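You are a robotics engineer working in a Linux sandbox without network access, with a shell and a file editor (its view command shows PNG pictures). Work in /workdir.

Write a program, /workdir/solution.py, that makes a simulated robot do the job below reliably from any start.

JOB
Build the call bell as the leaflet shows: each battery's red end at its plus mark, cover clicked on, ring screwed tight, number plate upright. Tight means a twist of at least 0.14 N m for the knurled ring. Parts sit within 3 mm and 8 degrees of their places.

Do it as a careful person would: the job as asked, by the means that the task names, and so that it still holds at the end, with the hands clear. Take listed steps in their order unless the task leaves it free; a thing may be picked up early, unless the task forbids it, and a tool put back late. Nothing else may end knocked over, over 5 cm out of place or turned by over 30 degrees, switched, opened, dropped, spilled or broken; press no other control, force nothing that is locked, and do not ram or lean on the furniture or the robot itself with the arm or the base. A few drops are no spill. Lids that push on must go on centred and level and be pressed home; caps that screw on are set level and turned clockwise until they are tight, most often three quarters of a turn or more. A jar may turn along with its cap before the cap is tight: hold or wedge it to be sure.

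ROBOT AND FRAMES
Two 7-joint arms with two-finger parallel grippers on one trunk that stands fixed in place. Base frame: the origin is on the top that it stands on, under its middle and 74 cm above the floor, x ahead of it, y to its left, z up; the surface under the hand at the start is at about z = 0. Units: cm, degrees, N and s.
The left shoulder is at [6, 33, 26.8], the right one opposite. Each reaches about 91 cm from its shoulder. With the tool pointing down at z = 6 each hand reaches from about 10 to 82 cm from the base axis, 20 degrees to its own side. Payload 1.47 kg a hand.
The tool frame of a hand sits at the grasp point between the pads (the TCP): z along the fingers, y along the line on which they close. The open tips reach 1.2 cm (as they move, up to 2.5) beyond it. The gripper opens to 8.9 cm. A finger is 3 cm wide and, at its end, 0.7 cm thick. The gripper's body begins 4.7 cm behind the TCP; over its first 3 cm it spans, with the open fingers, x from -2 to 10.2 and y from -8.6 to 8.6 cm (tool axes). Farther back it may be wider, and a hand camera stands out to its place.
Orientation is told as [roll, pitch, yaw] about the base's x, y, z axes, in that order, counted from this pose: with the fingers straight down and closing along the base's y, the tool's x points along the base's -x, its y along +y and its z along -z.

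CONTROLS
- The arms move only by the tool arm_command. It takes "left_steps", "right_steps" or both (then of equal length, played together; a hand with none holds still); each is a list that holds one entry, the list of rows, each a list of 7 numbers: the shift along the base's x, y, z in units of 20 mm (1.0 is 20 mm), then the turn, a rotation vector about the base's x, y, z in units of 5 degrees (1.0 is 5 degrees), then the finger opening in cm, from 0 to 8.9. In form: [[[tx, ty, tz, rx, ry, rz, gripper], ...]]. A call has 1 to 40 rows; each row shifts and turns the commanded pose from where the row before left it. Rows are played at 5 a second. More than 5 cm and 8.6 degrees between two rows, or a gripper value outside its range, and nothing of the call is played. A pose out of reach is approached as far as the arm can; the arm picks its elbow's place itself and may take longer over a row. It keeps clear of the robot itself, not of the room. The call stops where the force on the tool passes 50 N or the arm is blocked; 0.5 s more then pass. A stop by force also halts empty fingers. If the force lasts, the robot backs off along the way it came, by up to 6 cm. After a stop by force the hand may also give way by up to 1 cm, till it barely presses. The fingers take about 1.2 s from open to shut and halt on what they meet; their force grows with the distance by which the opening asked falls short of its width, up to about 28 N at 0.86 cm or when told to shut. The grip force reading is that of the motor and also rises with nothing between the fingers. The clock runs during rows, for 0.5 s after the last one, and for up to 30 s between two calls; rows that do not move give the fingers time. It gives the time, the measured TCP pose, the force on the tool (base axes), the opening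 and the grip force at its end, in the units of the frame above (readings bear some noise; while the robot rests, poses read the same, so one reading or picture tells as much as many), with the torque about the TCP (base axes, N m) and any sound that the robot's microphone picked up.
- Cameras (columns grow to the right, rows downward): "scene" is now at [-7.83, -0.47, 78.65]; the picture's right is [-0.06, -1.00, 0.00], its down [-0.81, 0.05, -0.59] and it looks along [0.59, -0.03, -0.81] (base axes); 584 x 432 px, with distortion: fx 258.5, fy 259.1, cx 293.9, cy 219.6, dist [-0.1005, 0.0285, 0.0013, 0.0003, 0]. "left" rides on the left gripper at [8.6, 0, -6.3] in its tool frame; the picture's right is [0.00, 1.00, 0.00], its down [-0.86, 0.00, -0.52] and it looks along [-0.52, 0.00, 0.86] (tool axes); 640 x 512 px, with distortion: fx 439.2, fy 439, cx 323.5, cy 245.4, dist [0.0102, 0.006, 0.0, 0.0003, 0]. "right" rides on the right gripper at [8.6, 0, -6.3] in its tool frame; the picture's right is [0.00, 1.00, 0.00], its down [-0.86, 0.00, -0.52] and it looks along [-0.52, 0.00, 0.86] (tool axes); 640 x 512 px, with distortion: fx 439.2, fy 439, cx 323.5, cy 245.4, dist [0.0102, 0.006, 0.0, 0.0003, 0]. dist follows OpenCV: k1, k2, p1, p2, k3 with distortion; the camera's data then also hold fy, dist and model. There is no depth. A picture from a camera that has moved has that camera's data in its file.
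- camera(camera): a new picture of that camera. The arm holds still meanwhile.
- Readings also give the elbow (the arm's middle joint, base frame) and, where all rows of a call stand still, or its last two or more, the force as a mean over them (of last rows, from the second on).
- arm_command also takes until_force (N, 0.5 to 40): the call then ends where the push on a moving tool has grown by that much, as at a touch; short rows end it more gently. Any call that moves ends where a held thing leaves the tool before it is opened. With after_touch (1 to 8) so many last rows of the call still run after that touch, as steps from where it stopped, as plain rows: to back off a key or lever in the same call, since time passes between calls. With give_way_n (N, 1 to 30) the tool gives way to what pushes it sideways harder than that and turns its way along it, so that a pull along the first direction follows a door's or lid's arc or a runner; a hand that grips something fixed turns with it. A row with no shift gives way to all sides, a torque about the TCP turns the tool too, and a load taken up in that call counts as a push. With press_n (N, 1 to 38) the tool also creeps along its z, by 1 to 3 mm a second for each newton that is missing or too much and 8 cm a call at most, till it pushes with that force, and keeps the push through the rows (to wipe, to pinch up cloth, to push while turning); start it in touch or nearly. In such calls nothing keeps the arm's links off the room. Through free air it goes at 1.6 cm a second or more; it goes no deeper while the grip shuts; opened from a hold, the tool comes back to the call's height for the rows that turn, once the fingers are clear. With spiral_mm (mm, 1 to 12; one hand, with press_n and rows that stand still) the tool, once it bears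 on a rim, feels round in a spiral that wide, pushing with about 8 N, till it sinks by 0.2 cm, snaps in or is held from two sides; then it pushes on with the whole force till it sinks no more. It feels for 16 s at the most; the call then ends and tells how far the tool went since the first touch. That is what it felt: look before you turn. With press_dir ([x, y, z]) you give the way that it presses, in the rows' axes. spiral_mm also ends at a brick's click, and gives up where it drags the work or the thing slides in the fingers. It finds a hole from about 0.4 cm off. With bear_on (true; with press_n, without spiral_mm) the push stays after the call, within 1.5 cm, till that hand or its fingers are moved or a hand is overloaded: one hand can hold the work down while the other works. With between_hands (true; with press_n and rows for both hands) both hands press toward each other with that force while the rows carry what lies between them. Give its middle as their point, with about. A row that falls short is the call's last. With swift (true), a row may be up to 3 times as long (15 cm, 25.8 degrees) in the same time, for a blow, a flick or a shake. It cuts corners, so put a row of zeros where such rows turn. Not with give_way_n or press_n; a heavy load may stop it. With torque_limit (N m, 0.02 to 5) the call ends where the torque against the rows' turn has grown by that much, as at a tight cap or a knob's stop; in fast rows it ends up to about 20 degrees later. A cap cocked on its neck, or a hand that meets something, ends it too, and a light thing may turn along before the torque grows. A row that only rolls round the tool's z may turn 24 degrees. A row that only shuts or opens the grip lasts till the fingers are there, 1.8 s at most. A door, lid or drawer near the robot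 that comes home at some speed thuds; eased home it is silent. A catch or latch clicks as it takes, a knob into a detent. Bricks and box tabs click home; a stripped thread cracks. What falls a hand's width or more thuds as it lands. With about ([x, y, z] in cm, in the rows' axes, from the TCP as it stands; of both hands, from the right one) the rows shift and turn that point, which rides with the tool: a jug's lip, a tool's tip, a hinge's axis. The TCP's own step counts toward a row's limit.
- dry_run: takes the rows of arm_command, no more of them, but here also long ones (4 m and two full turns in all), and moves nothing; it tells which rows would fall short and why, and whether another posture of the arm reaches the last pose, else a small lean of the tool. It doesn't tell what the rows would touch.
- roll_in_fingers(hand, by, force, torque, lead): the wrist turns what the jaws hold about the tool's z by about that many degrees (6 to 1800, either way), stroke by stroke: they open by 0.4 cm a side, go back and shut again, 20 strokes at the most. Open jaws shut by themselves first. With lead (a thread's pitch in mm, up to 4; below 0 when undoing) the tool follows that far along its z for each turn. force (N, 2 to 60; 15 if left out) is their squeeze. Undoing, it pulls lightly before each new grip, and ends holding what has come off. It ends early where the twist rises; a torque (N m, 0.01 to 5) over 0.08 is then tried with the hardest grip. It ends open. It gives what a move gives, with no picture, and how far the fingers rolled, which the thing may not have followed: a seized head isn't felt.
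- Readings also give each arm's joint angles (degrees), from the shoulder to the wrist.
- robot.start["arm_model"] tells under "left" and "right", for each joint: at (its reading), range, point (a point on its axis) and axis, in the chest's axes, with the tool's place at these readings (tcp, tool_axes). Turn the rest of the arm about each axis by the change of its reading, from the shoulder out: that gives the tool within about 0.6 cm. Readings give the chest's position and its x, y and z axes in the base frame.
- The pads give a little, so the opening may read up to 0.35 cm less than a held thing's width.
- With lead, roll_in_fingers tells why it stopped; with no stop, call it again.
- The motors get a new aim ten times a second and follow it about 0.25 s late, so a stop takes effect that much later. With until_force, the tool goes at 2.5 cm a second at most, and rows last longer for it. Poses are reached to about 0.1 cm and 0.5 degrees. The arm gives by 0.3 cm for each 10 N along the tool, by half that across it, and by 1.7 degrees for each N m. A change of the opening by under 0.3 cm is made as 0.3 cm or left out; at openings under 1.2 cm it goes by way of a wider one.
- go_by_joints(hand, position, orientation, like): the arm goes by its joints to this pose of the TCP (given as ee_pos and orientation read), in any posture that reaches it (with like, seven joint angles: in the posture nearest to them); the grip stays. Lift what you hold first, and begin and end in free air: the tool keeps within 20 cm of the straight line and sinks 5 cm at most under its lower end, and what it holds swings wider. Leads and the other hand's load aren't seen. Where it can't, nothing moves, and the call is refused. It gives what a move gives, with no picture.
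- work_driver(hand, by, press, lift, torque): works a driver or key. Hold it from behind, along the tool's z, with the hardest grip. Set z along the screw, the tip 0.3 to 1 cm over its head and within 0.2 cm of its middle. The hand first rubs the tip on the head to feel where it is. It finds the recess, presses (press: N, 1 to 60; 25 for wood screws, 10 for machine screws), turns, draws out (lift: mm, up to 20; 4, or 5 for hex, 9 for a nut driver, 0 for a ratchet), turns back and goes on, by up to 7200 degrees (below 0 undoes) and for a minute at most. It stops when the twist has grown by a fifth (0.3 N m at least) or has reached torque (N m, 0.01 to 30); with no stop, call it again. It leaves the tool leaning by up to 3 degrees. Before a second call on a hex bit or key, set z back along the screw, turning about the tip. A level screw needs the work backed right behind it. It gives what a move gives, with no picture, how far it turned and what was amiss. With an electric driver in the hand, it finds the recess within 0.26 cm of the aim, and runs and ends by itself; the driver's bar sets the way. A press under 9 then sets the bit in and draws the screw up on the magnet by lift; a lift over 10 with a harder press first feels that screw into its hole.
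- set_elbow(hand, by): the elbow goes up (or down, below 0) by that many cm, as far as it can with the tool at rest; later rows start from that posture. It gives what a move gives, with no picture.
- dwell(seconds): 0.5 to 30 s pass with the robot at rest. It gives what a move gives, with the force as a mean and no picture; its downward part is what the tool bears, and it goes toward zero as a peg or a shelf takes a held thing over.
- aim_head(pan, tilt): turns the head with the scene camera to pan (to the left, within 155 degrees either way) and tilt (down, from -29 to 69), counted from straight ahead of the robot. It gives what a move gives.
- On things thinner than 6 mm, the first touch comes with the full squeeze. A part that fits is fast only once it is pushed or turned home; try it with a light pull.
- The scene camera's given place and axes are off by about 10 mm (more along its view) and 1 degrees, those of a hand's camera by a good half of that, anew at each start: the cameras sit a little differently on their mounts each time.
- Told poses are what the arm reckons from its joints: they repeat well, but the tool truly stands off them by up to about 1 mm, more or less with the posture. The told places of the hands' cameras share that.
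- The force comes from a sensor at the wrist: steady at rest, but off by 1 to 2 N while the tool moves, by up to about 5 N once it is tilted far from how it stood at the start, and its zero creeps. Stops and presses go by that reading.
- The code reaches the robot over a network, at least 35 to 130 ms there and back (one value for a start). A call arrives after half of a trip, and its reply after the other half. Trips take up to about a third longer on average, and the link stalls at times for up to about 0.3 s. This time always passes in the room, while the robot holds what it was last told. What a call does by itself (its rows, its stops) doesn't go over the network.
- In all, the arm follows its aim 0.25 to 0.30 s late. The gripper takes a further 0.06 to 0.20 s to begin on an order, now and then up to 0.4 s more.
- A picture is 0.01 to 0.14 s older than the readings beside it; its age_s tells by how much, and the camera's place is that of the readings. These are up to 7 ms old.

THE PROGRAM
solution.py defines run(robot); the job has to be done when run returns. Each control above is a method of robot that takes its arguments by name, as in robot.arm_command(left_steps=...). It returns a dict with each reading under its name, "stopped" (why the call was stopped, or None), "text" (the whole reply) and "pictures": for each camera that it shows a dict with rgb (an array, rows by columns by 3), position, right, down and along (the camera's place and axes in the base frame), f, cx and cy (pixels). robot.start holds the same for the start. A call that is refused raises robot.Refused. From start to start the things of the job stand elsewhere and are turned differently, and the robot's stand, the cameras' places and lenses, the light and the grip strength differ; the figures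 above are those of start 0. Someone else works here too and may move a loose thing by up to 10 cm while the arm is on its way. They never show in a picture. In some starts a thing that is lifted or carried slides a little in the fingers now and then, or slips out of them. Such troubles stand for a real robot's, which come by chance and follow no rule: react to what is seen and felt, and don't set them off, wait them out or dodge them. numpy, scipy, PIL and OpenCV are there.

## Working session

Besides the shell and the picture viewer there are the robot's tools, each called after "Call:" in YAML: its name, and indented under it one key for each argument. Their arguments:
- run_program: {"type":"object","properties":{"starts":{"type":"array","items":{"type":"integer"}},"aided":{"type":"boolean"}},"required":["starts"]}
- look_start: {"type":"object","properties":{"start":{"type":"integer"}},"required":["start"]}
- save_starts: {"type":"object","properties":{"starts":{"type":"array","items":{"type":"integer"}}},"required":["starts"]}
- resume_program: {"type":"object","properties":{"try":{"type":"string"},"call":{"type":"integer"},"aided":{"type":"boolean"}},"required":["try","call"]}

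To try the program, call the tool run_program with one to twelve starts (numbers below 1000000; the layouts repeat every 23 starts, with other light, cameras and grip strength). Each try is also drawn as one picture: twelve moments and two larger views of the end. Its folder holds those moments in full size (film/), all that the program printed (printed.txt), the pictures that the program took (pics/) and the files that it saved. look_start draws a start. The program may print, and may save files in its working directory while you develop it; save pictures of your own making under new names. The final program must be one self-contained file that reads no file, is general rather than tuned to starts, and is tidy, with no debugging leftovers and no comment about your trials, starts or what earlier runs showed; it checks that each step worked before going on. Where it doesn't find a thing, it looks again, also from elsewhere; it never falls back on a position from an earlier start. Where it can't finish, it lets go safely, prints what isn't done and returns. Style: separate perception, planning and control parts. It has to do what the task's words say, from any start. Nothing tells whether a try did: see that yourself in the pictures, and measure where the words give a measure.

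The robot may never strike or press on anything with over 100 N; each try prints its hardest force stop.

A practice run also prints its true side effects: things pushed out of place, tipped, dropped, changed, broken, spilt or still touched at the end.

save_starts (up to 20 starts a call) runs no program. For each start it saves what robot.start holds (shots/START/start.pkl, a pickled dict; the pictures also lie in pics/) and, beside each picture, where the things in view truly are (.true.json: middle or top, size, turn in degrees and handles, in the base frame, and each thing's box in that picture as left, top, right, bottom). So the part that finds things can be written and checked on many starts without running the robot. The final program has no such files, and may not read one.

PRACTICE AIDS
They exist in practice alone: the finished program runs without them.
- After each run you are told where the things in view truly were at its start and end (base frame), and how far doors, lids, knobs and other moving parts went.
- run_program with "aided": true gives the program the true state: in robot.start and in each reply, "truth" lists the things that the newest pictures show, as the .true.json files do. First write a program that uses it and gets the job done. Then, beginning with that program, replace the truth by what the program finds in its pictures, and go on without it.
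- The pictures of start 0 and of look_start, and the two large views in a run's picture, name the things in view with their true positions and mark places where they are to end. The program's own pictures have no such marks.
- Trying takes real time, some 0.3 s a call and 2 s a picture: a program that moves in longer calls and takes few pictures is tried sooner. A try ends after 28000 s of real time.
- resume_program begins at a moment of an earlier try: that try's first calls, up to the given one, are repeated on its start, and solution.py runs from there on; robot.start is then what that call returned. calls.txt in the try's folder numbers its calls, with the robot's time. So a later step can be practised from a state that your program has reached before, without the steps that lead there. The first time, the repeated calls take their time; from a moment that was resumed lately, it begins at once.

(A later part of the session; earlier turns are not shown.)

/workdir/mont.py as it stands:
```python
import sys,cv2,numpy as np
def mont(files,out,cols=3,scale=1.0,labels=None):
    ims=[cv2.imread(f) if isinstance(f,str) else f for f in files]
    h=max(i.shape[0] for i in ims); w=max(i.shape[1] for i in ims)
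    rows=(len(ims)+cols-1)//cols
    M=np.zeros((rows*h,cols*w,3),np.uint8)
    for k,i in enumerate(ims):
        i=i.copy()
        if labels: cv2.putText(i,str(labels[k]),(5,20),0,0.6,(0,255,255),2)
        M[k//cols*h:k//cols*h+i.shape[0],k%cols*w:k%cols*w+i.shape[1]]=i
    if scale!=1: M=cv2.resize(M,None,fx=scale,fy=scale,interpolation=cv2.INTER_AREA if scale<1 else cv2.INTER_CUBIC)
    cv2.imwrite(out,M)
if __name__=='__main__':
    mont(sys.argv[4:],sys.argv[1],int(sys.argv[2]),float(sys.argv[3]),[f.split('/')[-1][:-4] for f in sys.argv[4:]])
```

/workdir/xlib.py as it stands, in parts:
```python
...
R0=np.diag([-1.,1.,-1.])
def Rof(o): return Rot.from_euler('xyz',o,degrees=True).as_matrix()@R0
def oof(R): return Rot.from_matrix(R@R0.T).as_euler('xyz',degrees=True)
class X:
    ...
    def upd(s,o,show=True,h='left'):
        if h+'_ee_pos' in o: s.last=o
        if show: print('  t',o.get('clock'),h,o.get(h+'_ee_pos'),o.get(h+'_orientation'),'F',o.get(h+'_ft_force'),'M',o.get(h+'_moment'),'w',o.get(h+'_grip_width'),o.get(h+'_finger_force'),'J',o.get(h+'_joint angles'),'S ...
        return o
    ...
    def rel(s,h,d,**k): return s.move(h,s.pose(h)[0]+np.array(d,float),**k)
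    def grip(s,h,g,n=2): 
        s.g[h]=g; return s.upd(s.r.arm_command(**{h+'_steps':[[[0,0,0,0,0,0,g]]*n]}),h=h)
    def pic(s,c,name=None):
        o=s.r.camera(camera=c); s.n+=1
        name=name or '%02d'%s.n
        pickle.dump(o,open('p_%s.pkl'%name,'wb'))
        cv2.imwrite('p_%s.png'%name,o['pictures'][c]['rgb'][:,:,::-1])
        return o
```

View /workdir/v/a.png

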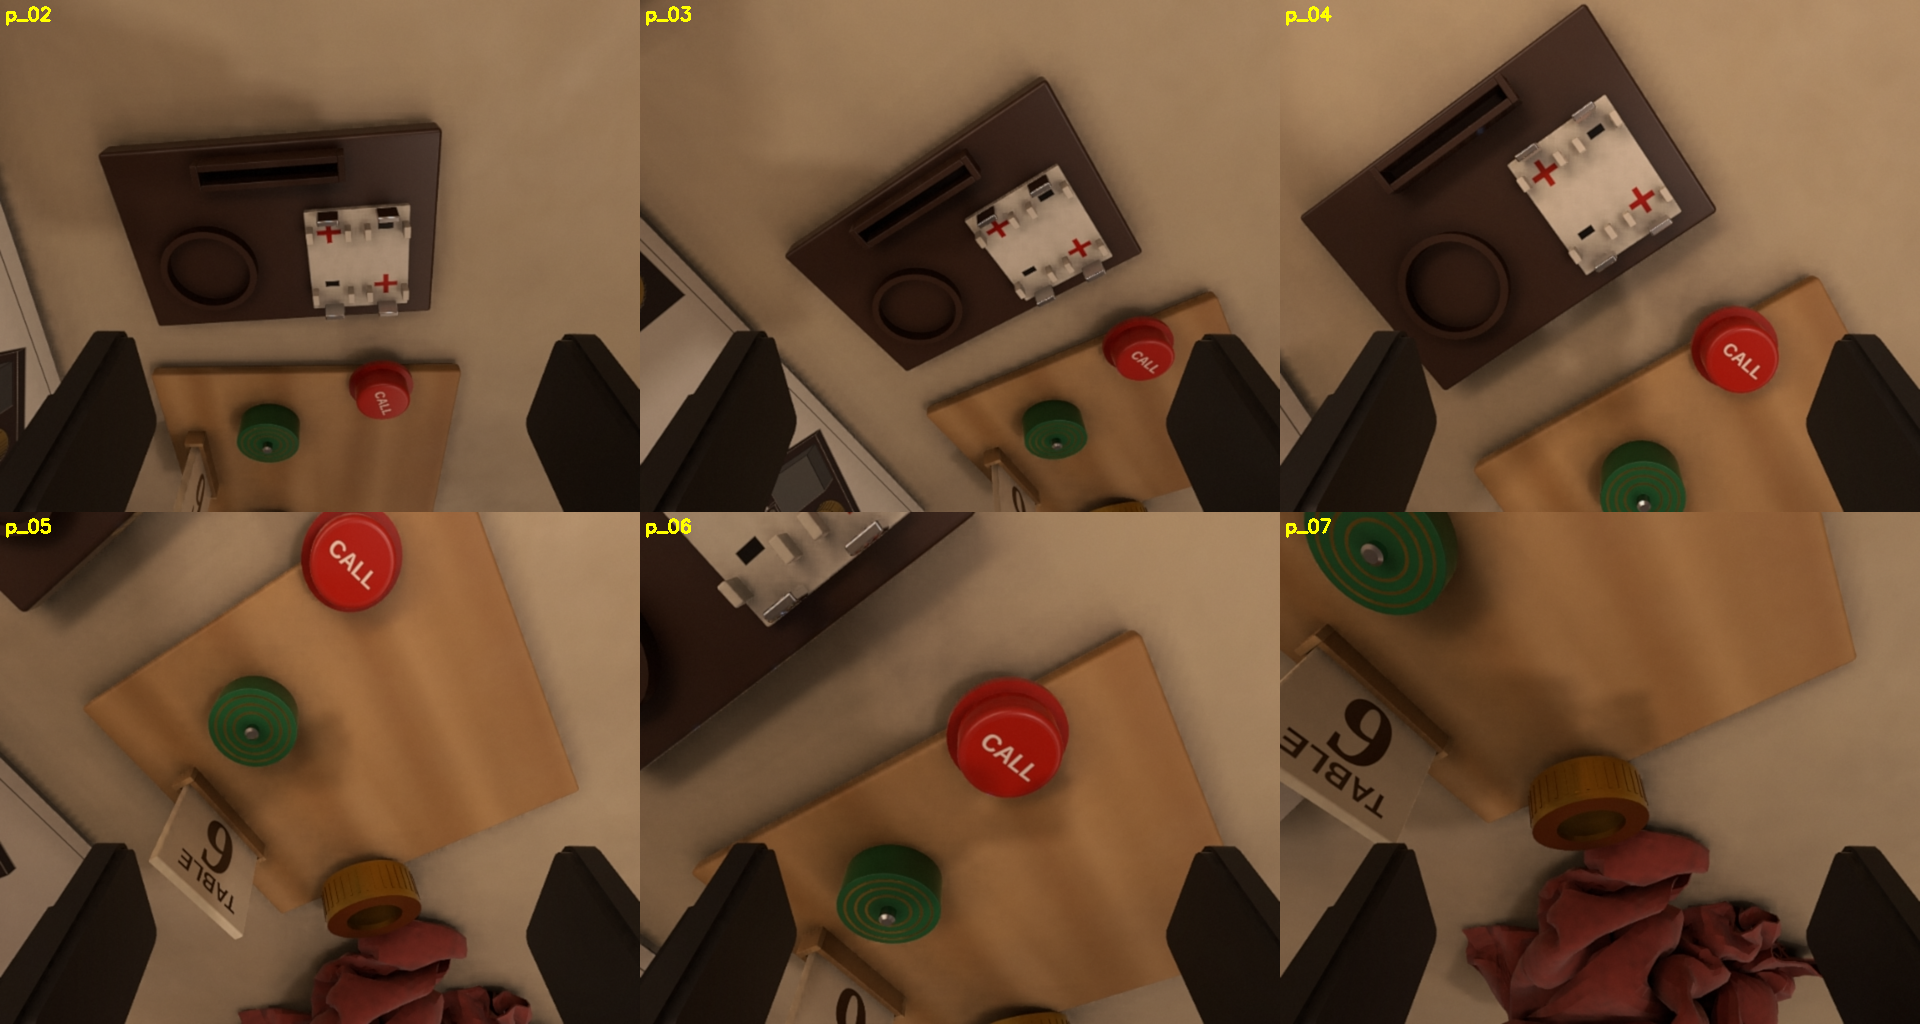

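View /workdir/v/b.png

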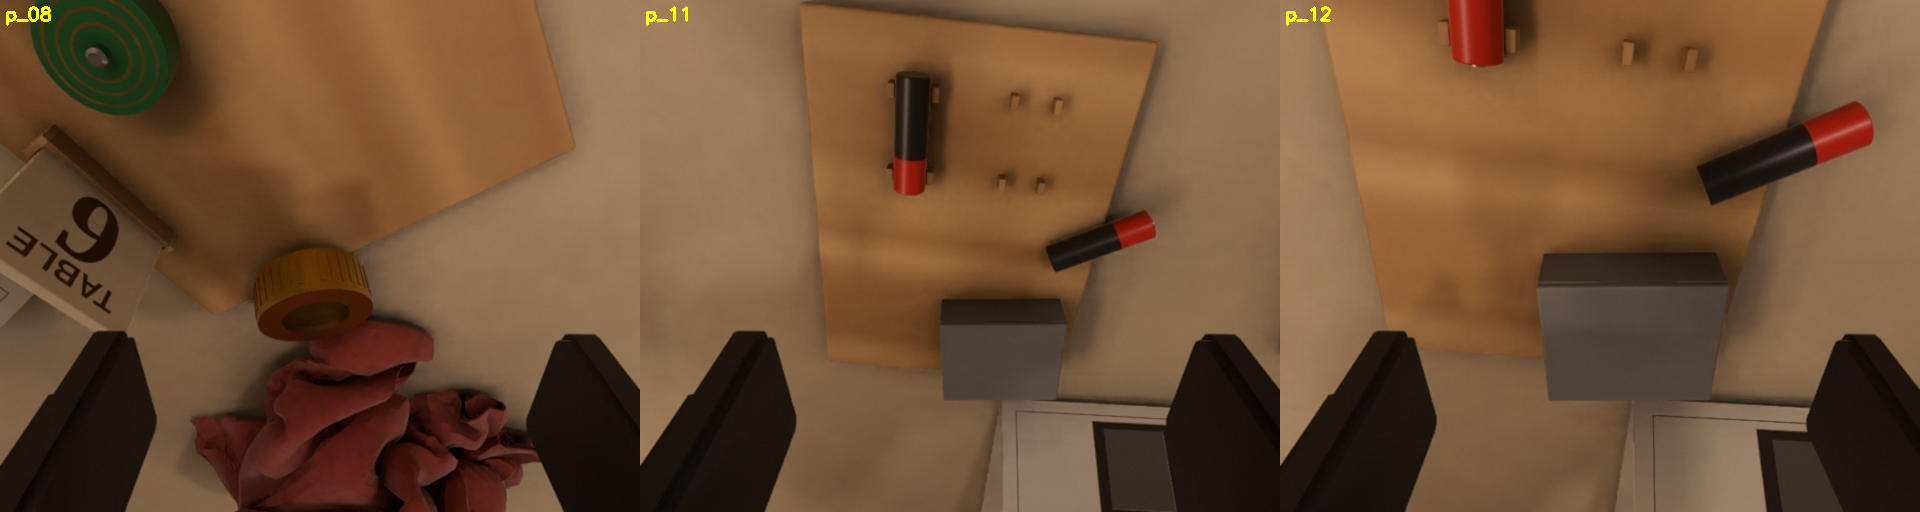

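```bash
cd /workdir; cat > kin0.py <<'E'
import numpy as np
from scipy.spatial.transform import Rotation as Rot
class Chain:
    def __init__(s,start,h):
        m=start['arm_model'][h]
        C=np.array(start['chest axes'],float).T; c=np.array(start['chest position'],float)
        s.at=np.array(m['at']); s.lim=np.array(m['range'])
        s.P=np.array(m['point'])@C.T+c; A=np.array(m['axis'])@C.T; s.A=A/np.linalg.norm(A,axis=1)[:,None]
        s.tcp=C@np.array(m['tcp'])+c; s.R=C@np.array(m['tool_axes']).T
    def fk(s,q):
        q=np.atleast_2d(q); n=len(q)
        R=np.tile(np.eye(3),(n,1,1)); t=np.zeros((n,3)); P=[];A=[]
        for j in range(7):
            P.append(R@s.P[j]+t); A.append(R@s.A[j])
            Rj=Rot.from_rotvec(np.radians(q[:,j]-s.at[j])[:,None]*s.A[j]).as_matrix()
            t=t+np.einsum('nij,nj->ni',R,s.P[j]-Rj@s.P[j]); R=R@Rj
        return R@s.tcp+t,R@s.R,np.stack(P,1),np.stack(A,1)
    def ik(s,p,R,q0,fix=(2,),it=60):
        q=np.array(q0,float)[None].copy()
        for _ in range(it):
            t,Rt,P,A=s.fk(q)
            e=np.r_[p-t[0],20*Rot.from_matrix(R@Rt[0].T).as_rotvec()]
            J=np.r_[np.cross(A[0],t[0]-P[0]).T,20*A[0].T]
            J[:,list(fix)]=0
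            dq=np.degrees(J.T@np.linalg.solve(J@J.T+0.3*np.eye(6),e))
            dq*=min(1,20/max(abs(dq).max(),1e-9))
            q[0]+=dq
            q[0,6]=(q[0,6]+180)%360-180
            q[0,:6]=np.clip(q[0,:6],s.lim[:6,0],s.lim[:6,1])
        return q[0],np.linalg.norm(e)
E
python3 -c "
from kin0 import *
from xlib import *
import pickle
np.set_printoptions(precision=2,suppress=True)
for s in [0,1,2]:
  d=pickle.load(open(f'shots/{s}/start.pkl','rb'))
  for h in ['left','right']:
    c=Chain(d,h)
    t,R,P,A=c.fk(np.zeros(7)); print(s,h,t[0],R[0].ravel()); 
    if s==0: print(P[0]);print(A[0])
d=pickle.load(open(f'shots/0/start.pkl','rb'));c=Chain(d,'left')
for q in [[64.4, 19.7, -39.1, 112.0, 15.3, 53.5, -162.3],[0.4, 83.1, 93.1, 34.5, -89.9, 87.9, -174.9],[-33.9, 88.7, 100.8, 133.9, -81.4, 97.0, -169.6]]:
    t,R,P,A=c.fk(q); print(t,oof(R[0]))
for yaw in range(-180,180,45):
    print(yaw,c.ik(np.array([55,5,10.]),Rof([0,0,yaw]),[30,10,0,110,0,60,0]))
"

```

```text
0 left [ -4.09  33.01 115.02] [-1.  0. -0. -0. -1.  0. -0.  0.  1.]
[[  6.01  33.    26.8 ]
 [  6.01  33.    26.8 ]
 [  6.01  33.    56.1 ]
 [ 11.26  33.    56.1 ]
 [  3.5   33.    90.34]
 [  3.5   33.    90.34]
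 [ -4.09  33.   100.04]]
[[ 0.  0. -1.]
 [-0.  1.  0.]
 [ 0. -0. -1.]
 [-0.  1. -0.]
 [ 0. -0. -1.]
 [-0.  1. -0.]
 [ 0. -0. -1.]]
0 right [ -4.08 -33.01 115.04] [-1. -0.  0.  0. -1. -0.  0. -0.  1.]
[[  6.01 -33.    26.8 ]
 [  6.01 -33.    26.8 ]
 [  6.01 -33.    56.1 ]
 [ 11.26 -33.    56.1 ]
 [  3.51 -33.    90.36]
 [  3.51 -33.    90.36]
 [ -4.09 -33.01 100.06]]
[[ 0.  0.  1.]
 [ 0.  1.  0.]
 [ 0.  0.  1.]
 [ 0.  1.  0.]
 [ 0. -0.  1.]
 [ 0.  1.  0.]
 [ 0. -0.  1.]]
1 left [ -4.1   33.   115.03] [-1.  0. -0. -0. -1. -0. -0. -0.  1.]
1 right [ -4.07 -33.   115.03] [-1.  0.  0. -0. -1. -0.  0. -0.  1.]
2 left [ -4.09  33.   115.05] [-1.  0.  0. -0. -1. -0.  0. -0.  1.]
2 right [ -4.09 -33.01 115.04] [-1.  0. -0. -0. -1. -0. -0. -0.  1.]
[[51.99  8.09 13.96]] [ 0.04  0.01 -0.03]
[[77.01  8.12 12.15]] [  0.43  -9.61 -30.04]
[[33.02  2.95  8.97]] [ -0.1    0.17 -90.24]
-180 (array([ 29.76,  26.18,   0.  , 103.87,   0.  ,  49.96,  29.76]), np.float64(4.550408583819888e-14))
-135 (array([ 29.75,  26.19,   0.  , 103.87,   0.  ,  49.96,  74.75]), np.float64(1.7380633284378873e-14))
-90 (array([ 29.75,  26.18,   0.  , 103.88,   0.  ,  49.95, 119.74]), np.float64(2.5051602196430442e-14))
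-45 (array([ 29.75,  26.16,   0.  , 103.9 ,   0.  ,  49.94, 164.74]), np.float64(2.2457000844178644e-14))
0 (array([  29.75,   26.15,    0.  ,  103.92,    0.  ,   49.94, -150.25]), np.float64(2.1053831689479916e-14))
45 (array([  29.76,   26.15,    0.  ,  103.92,    0.  ,   49.94, -105.25]), np.float64(2.02054592194804e-14))
90 (array([ 29.77,  26.16,   0.  , 103.91,   0.  ,  49.94, -60.24]), np.float64(2.1221954217907343e-14))
135 (array([ 29.77,  26.17,   0.  , 103.89,   0.  ,  49.95, -15.24]), np.float64(1.3578111109594879e-14))
```

```bash
cd /workdir; cat >> xlib.py <<'E'
CAMP=np.array([8.6,0,-6.3])
CAMR=np.array([[0,1,0],[-0.856,0,-0.517],[-0.517,0,0.856]]).T
def viewpose(tgt,dist,yaw,elev):
    R=Rot.from_euler('z',yaw,degrees=True).as_matrix()@Rot.from_euler('y',elev,degrees=True).as_matrix()@R0
    return np.array(tgt,float)-dist*R@CAMR[:,2]-R@CAMP,R
def goj(x,h,p,R,show=True):
    c=Chain(x.r.start,h); p=np.array(p,float)
    az=np.degrees(np.arctan2(p[1]-c.P[0][1],p[0]-c.P[0][0]))*c.A[0][2]
    q,e=c.ik(p,R,[az,10,0,110,0,60,0])
    try:
        return x.upd(x.r.go_by_joints(hand=h,position=[float(v) for v in p],orientation=[float(v) for v in oof(R)],like=[float(v) for v in q]),show,h)
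    except x.r.Refused as ex:
        print('REFUSED',p,oof(R),q.round(),e,ex)
E
cat > e1.py <<'E'
def run(robot):
    x=X(robot); h='left'
    x.rel('right',[0,0,12])
    goj(x,'right',[28,-36,38],Rof([0,0,90]))
    goj(x,'left',[28,36,38],Rof([0,0,-90]))
    x.upd(robot.aim_head(pan=10,tilt=55)); x.pic('scene','scene')
    F=[55.2,5.6,1.5]
    for yaw,el,d in [(-90,0,40),(-90,31,30),(-90,31,20),(-90,0,20),(-90,-20,22),(-60,0,22),(-130,10,22),(-180,0,22),(-180,20,30),(-220,0,26),(-180,-10,26)]:
        p,R=viewpose(F,d,yaw,el)
        if goj(x,h,p,R): x.pic(h)
    goj(x,h,[45,25,25],Rof([0,0,-90]))
    goj(x,h,[45,25,25],Rof([0,0,0]))
    for yaw,el,d in [(0,0,22),(0,25,22),(0,-20,22),(30,0,28)]:
        p,R=viewpose(F,d,yaw,el)
        if goj(x,h,p,R): x.pic(h)
    goj(x,h,[45,25,25],Rof([0,0,0]))
    goj(x,h,[45,25,10],Rof([0,0,-90]))
    for g in [8.9,6,4,2,0]:
        x.grip(h,g); x.pic(h,'g%d'%g)
E
cat kin0.py xlib.py e1.py > solution.py
```

```text
(no output)
```

Call:
run_program:
  starts: [0]
  aided: true

```text
start 0: the program ran to its end; ended at 69 s after 49 calls; force stops 0; side effects: none; picture: runs/005_start0/film.png
truly, at the start (base frame, cm): call bell foot middle [55.2, 5.6, 1.4], turned 95.0 degrees; bell battery middle [38.1, 6.1, 1.7], turned -65.0 degrees; bell battery middle [29.3, 11.2, 1.7], turned 174.0 degrees; radio module middle [69.4, 4.3, 2.1], turned -167.0 degrees; bell button middle [65.6, 11.3, 1.8], turned 20.0 degrees; table number plate middle [73.5, -0.6, 4.0], turned -178.0 degrees; battery cover middle [33.6, -0.7, 2.1], turned -89.0 degrees; knurled ring middle [82.7, 3.6, 1.9], turned 12.0 degrees; call bell leaflet middle [54.4, -17.6, 13.3], turned 176.0 degrees; battery board middle [31.3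, 5.9, 0.9], turned 174.0 degrees; bell parts board middle [73.3, 6.9, 1.0], turned -178.0 degrees
truly, at the end (base frame, cm): call bell foot middle [55.2, 5.6, 1.4], turned 95.0 degrees; bell battery middle [38.1, 6.1, 1.7], turned -65.0 degrees; bell battery middle [29.3, 11.2, 1.7], turned 174.0 degrees; radio module middle [69.4, 4.3, 2.1], turned -167.0 degrees; bell button middle [65.6, 11.3, 1.8], turned 20.0 degrees; table number plate middle [73.5, -0.6, 4.0], turned -178.0 degrees; battery cover middle [33.6, -0.7, 2.1], turned -89.0 degrees; knurled ring middle [82.7, 3.6, 1.9], turned 12.0 degrees; battery board middle [31.3, 5.9, 0.9], turned 174.0 degrees; bell parts board middle [73.3, 6.9, 1.0], turned -178.0 degrees; call bell leaflet middle [54.4, -17.6, 13.3], turned 176.0 degrees
, 5.6, 16.37] [0.1, -10.1, 179.9] F [-0.1, -0.2, -0.1] M [0.04, -0.02, -0.02] w 8.88 0.0 J [24.0, 44.8, 0.2, 61.1, 4.1, 83.2, 23.3]   []
  t 38.8 left [45.01, 24.94, 24.97] [0.0, 0.2, -90.0] F [-0.1, -0.1, 0.0] M [0.01, -0.02, -0.01] w 8.88 0.1 J [14.5, -14.4, -2.5, 128.3, -0.9, 66.1, 102.4]   []
  t 44.9 left [45.02, 24.97, 24.92] [-0.1, 0.1, -0.1] F [-0.5, -0.2, 0.1] M [0.03, -0.08, 0.0] w 8.88 0.0 J [15.0, -14.4, -3.1, 128.4, -0.7, 66.0, -167.9]   []
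  t 46.5 left [52.42, 5.45, 13.98] [0.3, 0.1, 0.1] F [-0.1, -0.1, 0.6] M [-0.01, -0.01, 0.0] w 8.88 0.1 J [29.6, 18.7, 1.3, 107.9, -0.8, 53.6, -148.7]   []
  t 48.6 left [58.02, 5.61, 14.04] [0.0, 24.8, -0.1] F [-0.4, -0.2, -0.2] M [0.03, -0.04, -0.03] w 8.88 0.0 J [21.5, 51.0, 4.0, 54.8, 7.0, 97.0, -156.0]   []
  t 51.2 left [48.33, 5.54, 12.3] [0.0, -20.0, 0.2] F [-0.2, 0.2, 0.4] M [-0.05, -0.02, 0.0] w 8.88 0.0 J [34.4, 6.8, 0.6, 133.0, -26.8, 26.0, -122.1]   []
  t 53.0 left [50.19, 2.68, 19.13] [-0.1, 0.1, 30.2] F [-0.2, 0.0, 0.2] M [-0.01, -0.04, -0.01] w 8.88 0.1 J [31.8, 14.3, 3.0, 105.1, -0.7, 60.5, -114.8]   []
  t 55.1 left [45.02, 25.02, 24.94] [-0.1, 0.1, -0.1] F [-0.5, -0.3, 0.3] M [0.04, -0.08, -0.01] w 8.88 0.1 J [13.0, -14.3, -1.3, 128.3, -0.3, 66.1, -168.3]   []
  t 61.2 left [45.03, 24.94, 9.97] [0.1, 0.2, -90.0] F [-0.4, -0.1, 0.4] M [0.01, -0.06, 0.0] w 8.88 0.1 J [0.8, -1.5, 10.9, 142.1, 0.2, 39.3, 101.6]   []
  t 62.2 left [45.04, 24.95, 9.99] [0.1, 0.1, -90.1] F [-0.4, -0.1, 0.3] M [0.01, -0.07, 0.0] w 8.88 0.0 J [0.8, -1.5, 10.9, 142.1, 0.2, 39.3, 101.5]   ["left joints allow a turn about the tool's z of: [270.0, -70.0]"]
  t 64.0 left [45.04, 24.95, 9.98] [0.1, 0.1, -90.1] F [-0.4, 0.1, 0.3] M [-0.02, -0.06, -0.01] w 6.0 0.1 J [0.8, -1.5, 10.9, 142.1, 0.2, 39.3, 101.5]   ["left joints allow a turn about the tool's z of: [270.0, -70.0]"]
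  t 65.5 left [45.04, 24.95, 9.98] [0.1, 0.1, -90.1] F [-0.4, 0.0, 0.2] M [0.0, -0.06, 0.0] w 3.99 0.0 J [0.8, -1.5, 10.9, 142.1, 0.2, 39.3, 101.5]   ["left joints allow a turn about the tool's z of: [270.0, -70.0]"]
  t 67.1 left [45.04, 24.95, 9.97] [0.1, 0.1, -90.1] F [-0.5, 0.0, 0.2] M [-0.01, -0.08, 0.0] w 2.01 0.1 J [0.8, -1.5, 10.9, 142.1, 0.2, 39.3, 101.5]   ["left joints allow a turn about the tool's z of: [270.0, -70.0]"]
  t 68.7 left [45.04, 24.95, 9.97] [0.1, 0.1, -90.1] F [-0.3, 0.1, 0.2] M [-0.01, -0.05, -0.01] w 0.0 22.9 J [0.8, -1.5, 10.9, 142.1, 0.2, 39.3, 101.5]   ["left joints allow a turn about the tool's z of: [270.0, -70.0]"]
```

```bash
cd /workdir; R=runs/005_start0; ls $R/*.png | tr '\n' ' '; python3 mont.py v/a.png 3 1 $R/p_scene.png $R/p_02.png $R/p_03.png $R/p_04.png $R/p_06.png $R/p_09.png; python3 mont.py v/b.png 3 1 $R/p_12.png $R/p_15.png $R/p_g8.png $R/p_g4.png $R/p_g2.png $R/p_g0.png
```

```text
runs/005_start0/film.png runs/005_start0/p_02.png runs/005_start0/p_03.png runs/005_start0/p_04.png runs/005_start0/p_05.png runs/005_start0/p_06.png runs/005_start0/p_07.png runs/005_start0/p_08.png runs/005_start0/p_09.png runs/005_start0/p_10.png runs/005_start0/p_11.png runs/005_start0/p_12.png runs/005_start0/p_13.png runs/005_start0/p_14.png runs/005_start0/p_15.png runs/005_start0/p_16.png runs/005_start0/p_g0.png runs/005_start0/p_g2.png runs/005_start0/p_g4.png runs/005_start0/p_g6.png runs/005_start0/p_g8.png runs/005_start0/p_scene.png 
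```

View /workdir/v/a.png

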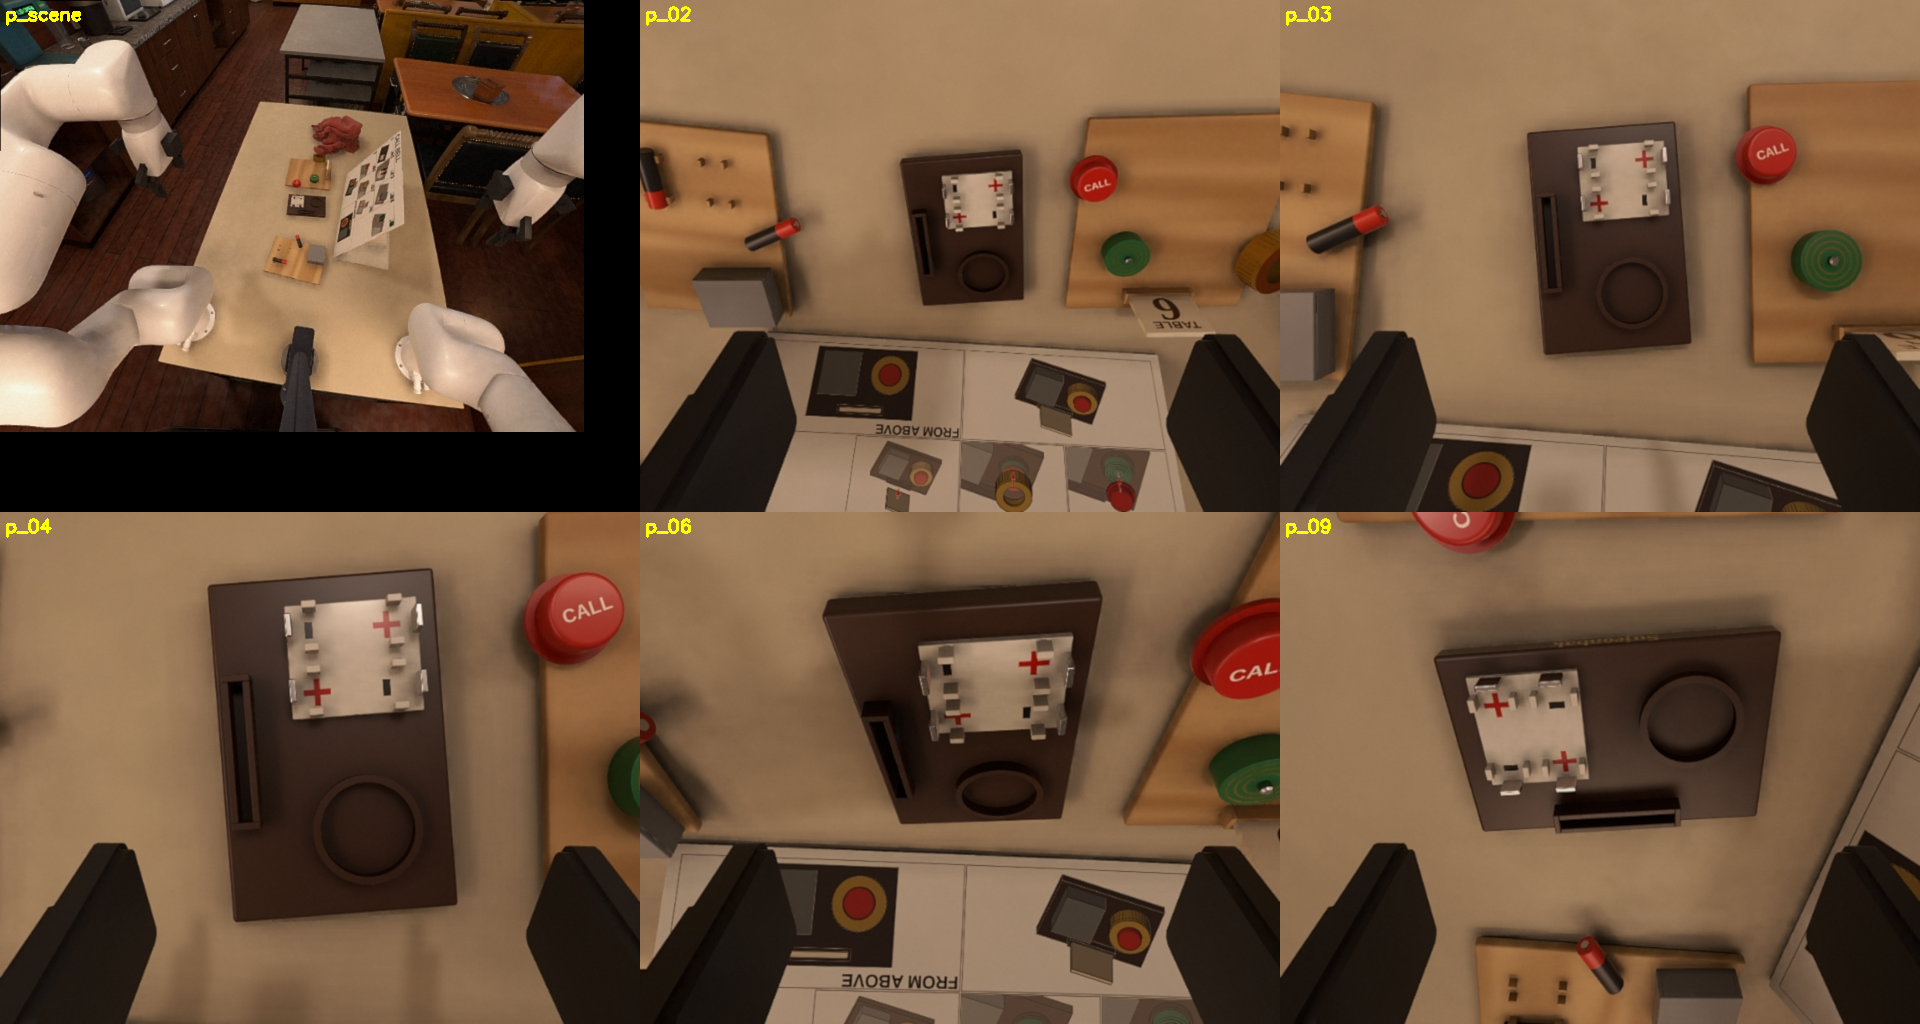

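View /workdir/v/b.png

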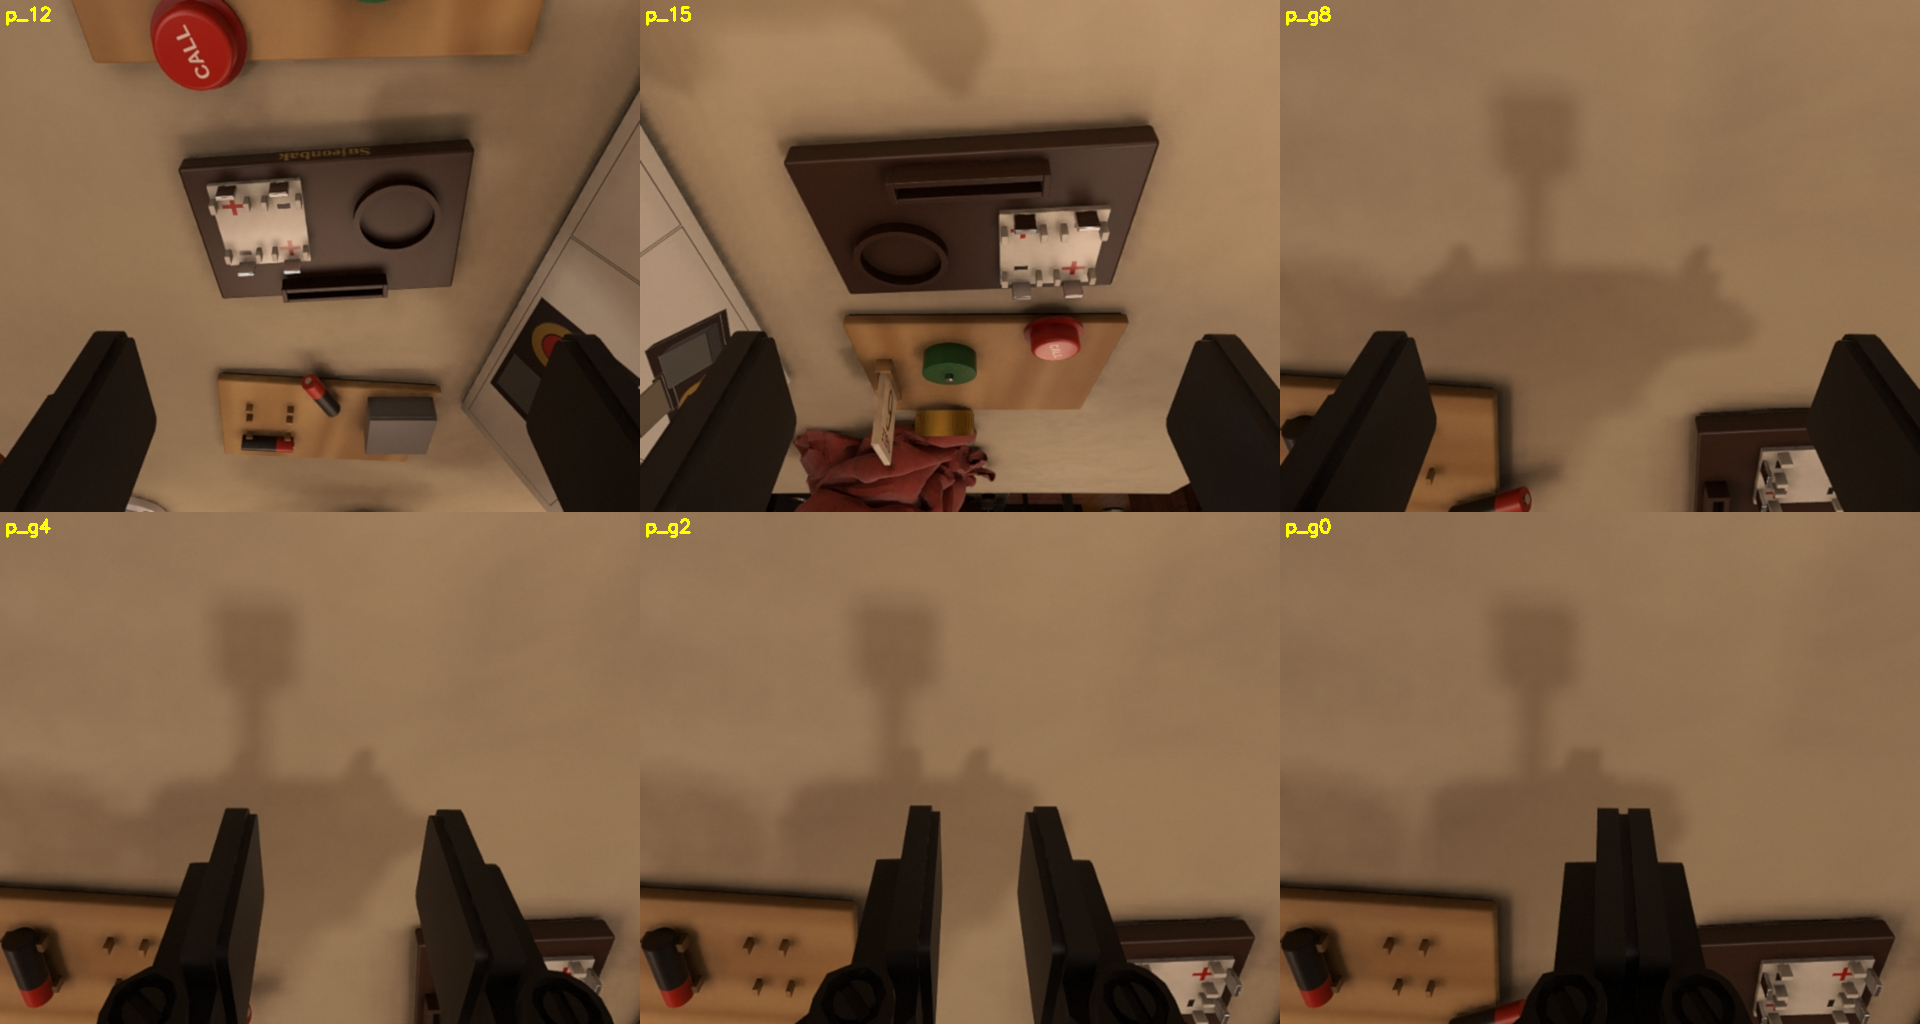

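```bash
cd /workdir; python3 -c "
from xlib import *
import pickle,os
np.set_printoptions(precision=3,suppress=True,linewidth=200)
for s in range(0,12):
  d=pickle.load(open(f'shots/{s}/start.pkl','rb'))
  for h in ['left','right']:
    p=d['pictures'][h]; R=Rof(d[h+'_orientation']); t=np.array(d[h+'_ee_pos'])
    C=np.array([p['right'],p['down'],p['along']]).T
    print(s,h,R.T@(p['position']-t),np.degrees(Rot.from_matrix(CAMR.T@R.T@C).as_rotvec()),p['f'],p['fy'],p['cx'],p['cy'],p['dist'],p['rgb'].shape)
  p=d['pictures']['scene'];print('     ',p['position'],p['f'],p['rgb'].shape,p['dist'])
"; head -c 1500 runs/005_start0/printed.txt; python3 -c "
import pickle;d=pickle.load(open('runs/005_start0/p_04.pkl','rb'));print({k:v for k,v in d.items() if k not in('pictures','truth')}); print({k:v for k,v in d['pictures']['left'].items() if k!='rgb'})"
```

```text
0 left [ 8.659 -0.11  -6.425] [ 0.067  0.019 -0.003] 439.2 439.0 323.5 245.4 [0.01  0.006 0.    0.    0.   ] (512, 640, 3)
0 right [ 8.53 -0.03 -6.29] [ 0.038  0.035 -0.005] 439.2 439.0 323.5 245.4 [0.01  0.006 0.    0.    0.   ] (512, 640, 3)
      [-7.83 -0.47 78.65] 258.5 (432, 584, 3) [-0.101  0.029  0.001  0.     0.   ]
1 left [ 8.66 -0.09 -6.43] [-0.014 -0.081  0.058] 439.2 439.0 323.5 245.4 [0.01  0.006 0.    0.    0.   ] (512, 640, 3)
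1 right [ 8.53  -0.011 -6.3  ] [ 0.029 -0.093  0.118] 439.2 439.0 323.5 245.4 [0.01  0.006 0.    0.    0.   ] (512, 640, 3)
      [-8.13  4.31 79.68] 251.0 (432, 584, 3) [-0.101  0.029  0.001  0.     0.   ]
2 left [ 8.64 -0.11 -6.42] [-0.033  0.071  0.023] 439.2 439.0 323.5 245.4 [0.01  0.006 0.    0.    0.   ] (512, 640, 3)
2 right [ 8.5  -0.02 -6.32] [-0.067  0.008  0.059] 439.2 439.0 323.5 245.4 [0.01  0.006 0.    0.    0.   ] (512, 640, 3)
      [-9.43  0.19 77.13] 315.2 (432, 584, 3) [-0.101  0.029  0.001  0.     0.   ]
3 left [ 8.69 -0.12 -6.43] [-0.     0.027 -0.052] 439.2 439.0 323.5 245.4 [0.01  0.006 0.    0.    0.   ] (512, 640, 3)
3 right [ 8.34 -0.02 -5.93] [-0.013 -0.016 -0.026] 439.2 439.0 323.5 245.4 [0.01  0.006 0.    0.    0.   ] (512, 640, 3)
      [-7.97  2.3  78.85] 331.1 (432, 584, 3) [-0.101  0.029  0.001  0.     0.   ]
4 left [ 8.65 -0.1  -6.43] [ 0.005 -0.019 -0.021] 439.2 439.0 323.5 245.4 [0.01  0.006 0.    0.    0.   ] (512, 640, 3)
4 right [ 8.51  -0.015 -6.3  ] [-0.005 -0.04  -0.053] 439.2 439.0 323.5 245.4 [0.01  0.006 0.    0.    0.   ] (512, 640, 3)
      [-9.1   1.93 77.62] 270.8 (432, 584, 3) [-0.101  0.029  0.001  0.     0.   ]
5 left [ 8.65  -0.101 -6.43 ] [ 0.026 -0.049 -0.028] 439.2 439.0 323.5 245.4 [0.01  0.006 0.    0.    0.   ] (512, 640, 3)
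5 right [ 8.81  -0.045 -6.13 ] [-0.018 -0.024  0.022] 439.2 439.0 323.5 245.4 [0.01  0.006 0.    0.    0.   ] (512, 640, 3)
      [-8.95 -1.18 77.6 ] 257.6 (432, 584, 3) [-0.101  0.029  0.001  0.     0.   ]
6 left [ 8.67 -0.11 -6.39] [-0.026 -0.026 -0.025] 439.2 439.0 323.5 245.4 [0.01  0.006 0.    0.    0.   ] (512, 640, 3)
6 right [ 8.53  -0.041 -6.3  ] [-0.026  0.019 -0.007] 439.2 439.0 323.5 245.4 [0.01  0.006 0.    0.    0.   ] (512, 640, 3)
      [-8.03  0.34 78.42] 266.4 (432, 584, 3) [-0.101  0.029  0.001  0.     0.   ]
7 left [ 8.63 -0.11 -6.43] [ 0.087  0.041 -0.013] 439.2 439.0 323.5 245.4 [0.01  0.006 0.    0.    0.   ] (512, 640, 3)
7 right [ 8.508  0.019 -6.3  ] [0.048 0.024 0.044] 439.2 439.0 323.5 245.4 [0.01  0.006 0.    0.    0.   ] (512, 640, 3)
      [-7.54  2.73 79.57] 274.1 (432, 584, 3) [-0.101  0.029  0.001  0.     0.   ]
8 left [ 8.65 -0.13 -6.41] [ 0.008 -0.031  0.001] 439.2 439.0 323.5 245.4 [0.01  0.006 0.    0.    0.   ] (512, 640, 3)
8 right [ 8.55 -0.02 -6.31] [-0.008 -0.014 -0.029] 439.2 439.0 323.5 245.4 [0.01  0.006 0.    0.    0.   ] (512, 640, 3)
      [-8.05  2.11 78.7 ] 256.2 (432, 584, 3) [-0.101  0.029  0.001  0.     0.   ]
9 left [ 8.67  -0.104 -6.42 ] [ 0.046  0.005 -0.031] 439.2 439.0 323.5 245.4 [0.01  0.006 0.    0.    0.   ] (512, 640, 3)
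9 right [ 8.55 -0.02 -6.27] [0.046 0.012 0.001] 439.2 439.0 323.5 245.4 [0.01  0.006 0.    0.    0.   ] (512, 640, 3)
      [-8.14  1.27 78.4 ] 264.5 (432, 584, 3) [-0.101  0.029  0.001  0.     0.   ]
10 left [ 8.66 -0.1  -6.42] [-0.089  0.016 -0.008] 439.2 439.0 323.5 245.4 [0.01  0.006 0.    0.    0.   ] (512, 640, 3)
10 right [ 8.5  -0.05 -6.33] [-0.075  0.067 -0.022] 439.2 439.0 323.5 245.4 [0.01  0.006 0.    0.    0.   ] (512, 640, 3)
      [-8.61  1.68 78.01] 258.4 (432, 584, 3) [-0.101  0.029  0.001  0.     0.   ]
11 left [ 8.64  -0.129 -6.419] [-0.013  0.016  0.012] 439.2 439.0 323.5 245.4 [0.01  0.006 0.    0.    0.   ] (512, 640, 3)
11 right [ 8.55 -0.03 -6.31] [-0.018  0.004  0.106] 439.2 439.0 323.5 245.4 [0.01  0.006 0.    0.    0.   ] (512, 640, 3)
      [-8.2   1.75 78.44] 286.1 (432, 584, 3) [-0.101  0.029  0.001  0.     0.   ]
  t 1.4 right [45.42, -8.71, 38.75] [0.0, 0.0, 0.0] F [0.0, 0.0, -0.1] M [0.0, -0.01, 0.0] w 8.88 0.0 J [27.1, -1.9, 4.4, 92.8, 0.1, 89.0, -148.5]   ["right joints allow a turn about the tool's z of: [320.0, -20.0]"]
  t 6.7 right [27.96, -35.98, 37.95] [-0.1, 0.0, 90.0] F [0.0, -0.1, 0.0] M [0.01, 0.01, 0.0] w 8.88 0.0 J [-9.4, -48.2, 0.9, 130.3, 0.7, 97.8, 81.2]   []
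  t 12.2 left [28.06, 35.98, 37.96] [-0.1, -0.2, -90.2] F [-0.4, -0.2, -0.2] M [0.03, -0.06, 0.0] w 8.88 0.0 J [-9.6, -47.8, 0.9, 130.0, 0.8, 97.9, 80.9]   []
  t 13.5 left [28.07, 35.98, 37.96] [-0.2, -0.2, -90.2] F [-0.4, -0.3, 0.0] M [0.05, -0.06, 0.0] w 8.88 0.0 J [-9.6, -47.8, 0.9, 130.0, 0.8, 97.9, 80.9]   []
  t 15.8 left [55.27, 17.65, 29.43] [-0.1, 0.0, -90.2] F [-0.6, 0.3, -0.2] M [-0.05, -0.09, 0.0] w 8.88 0.1 J [13.2, 7.3, 4.4, 97.2, -0.5, 75.6, 107.5]   []
  t 18.3 left [55.2, 1.6, 21.72] [0.0, 31.0, -90.0] F [-0.2, 0.5, 0.0] M [-0.07, -0.01, -0.04] w 8.88 0.0 J [42.3, 43.1, 0.1, 58.2, -22.8, 99.9, 132.6]   []
  t 20.3 left [55.2, 1.52, 11.69] [0.0, 31.0, -90.0] F [-0.3, 0.0, -0.2] M [0.02, -0.02, -0.04] w 8.88 0.0 J [41.8, 46.3, -0.1, 68.8, -22.5, 87.0, 137.4]   []
  t 22.1 left [55.22, 7.29, 12.35] [-0.1, -0.2, -90.2] F [-0.5, 0.1, 0.1] M [-0.01, -0.07, -0.01] w 8.88 0.0 J [27.5, 22.6, 0.0, 105.1, 0.2, 52.4, 117.2]   []
  t 23.7 left [55.24, 12.5, 12.34] [-0.2, -20.1, -90.0] F [-0.4, -0.5, 0.3] M [0.08, -0.07, 0.03] w 8.88 0.1 J [16.0, 16.3, 0.6, 116.9, 27.9, 44.6, 86.8]   []
  t 25.9 left [53.86{'stopped': None, 'text': 'taken', 'taken': ''}
{'position': array([55.11,  5.63, 21.65]), 'right': array([ 1.0e+00,  5.0e-04, -1.6e-03]), 'down': array([ 5.0e-04, -1.0e+00,  2.6e-03]), 'along': array([-0.0016, -0.0026, -1.    ]), 'f': 439.2, 'cx': 323.5, 'cy': 245.4, 'fy': 439.0, 'dist': array([0.0102, 0.006 , 0.    , 0.0003, 0.    ]), 'model': 'radial', 'age_s': 0.043}
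```

```bash
cd /workdir; python3 - <<'E'
import re
s=open('xlib.py').read()
s=s.replace("pickle.dump(o,open(","o=dict(o,last={k:v for k,v in s.last.items() if k!='pictures'}); pickle.dump(o,open(")
open('xlib.py','w').write(s)
E
cat > an1.py <<'E'
from xlib import *
import pickle,re,json
np.set_printoptions(precision=3,suppress=True,linewidth=200)
L=[l for l in open('runs/005_start0/printed.txt') if l.startswith('  t')]
P=[(json.loads(re.findall(r'\[[^\]]*\]',l)[0]),json.loads(re.findall(r'\[[^\]]*\]',l)[1])) for l in L]
idx=list(range(4,15))+list(range(17,21))
views=[]
for k,i in enumerate(idx):
    p=pickle.load(open('runs/005_start0/p_%02d.pkl'%(k+2),'rb'))['pictures']['left']
    t=np.array(P[i][0]);R=Rof(P[i][1]);C=np.array([p['right'],p['down'],p['along']]).T
    views.append((p,t,R))
    if __name__=='__main__': print(k+2,t,P[i][1],R.T@(p['position']-t),np.degrees(Rot.from_matrix(CAMR.T@R.T@C).as_rotvec()))
E
python3 an1.py
```

```text
2 [55.27 17.65 29.43] [-0.1, 0.0, -90.2] [ 8.66  -0.151 -6.44 ] [-0.013  0.04  -0.025]
3 [55.2   1.6  21.72] [0.0, 31.0, -90.0] [ 8.673 -0.12  -6.397] [-0.03  -0.046 -0.034]
4 [55.2   1.52 11.69] [0.0, 31.0, -90.0] [ 8.653 -0.09  -6.421] [-0.018 -0.092 -0.029]
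5 [55.22  7.29 12.35] [-0.1, -0.2, -90.2] [ 8.667 -0.102 -6.44 ] [ 0.079 -0.025 -0.106]
6 [55.24 12.5  12.34] [-0.2, -20.1, -90.0] [ 8.643 -0.112 -6.41 ] [ 0.008 -0.034 -0.005]
7 [53.86  7.95 14.12] [0.1, 0.0, -60.0] [ 8.676 -0.095 -6.4  ] [ 0.025 -0.092 -0.053]
8 [55.51  6.05 14.43] [0.1, 9.9, -130.0] [ 8.67  -0.097 -6.395] [-0.069 -0.028 -0.054]
9 [58.03  5.61 14.07] [0.0, -0.2, -180.0] [ 8.638 -0.11  -6.4  ] [-0.029 -0.023 -0.096]
10 [55.06  5.58 22.02] [0.0, 19.9, 180.0] [ 8.668 -0.13  -6.434] [-0.038 -0.016  0.045]
11 [58.97  2.48 17.45] [0.0, -0.1, 140.0] [ 8.667 -0.128 -6.395] [-0.105  0.045 -0.054]
12 [62.77  5.6  16.37] [0.1, -10.1, 179.9] [ 8.646 -0.106 -6.375] [-0.064 -0.064  0.01 ]
13 [52.42  5.45 13.98] [0.3, 0.1, 0.1] [ 8.651 -0.071 -6.395] [ 0.025 -0.074  0.017]
14 [58.02  5.61 14.04] [0.0, 24.8, -0.1] [ 8.644 -0.109 -6.405] [0.062 0.069 0.045]
15 [48.33  5.54 12.3 ] [0.0, -20.0, 0.2] [ 8.651 -0.094 -6.405] [ 0.089 -0.026  0.036]
16 [50.19  2.68 19.13] [-0.1, 0.1, 30.2] [ 8.7   -0.149 -6.405] [-0.021  0.082 -0.016]
```

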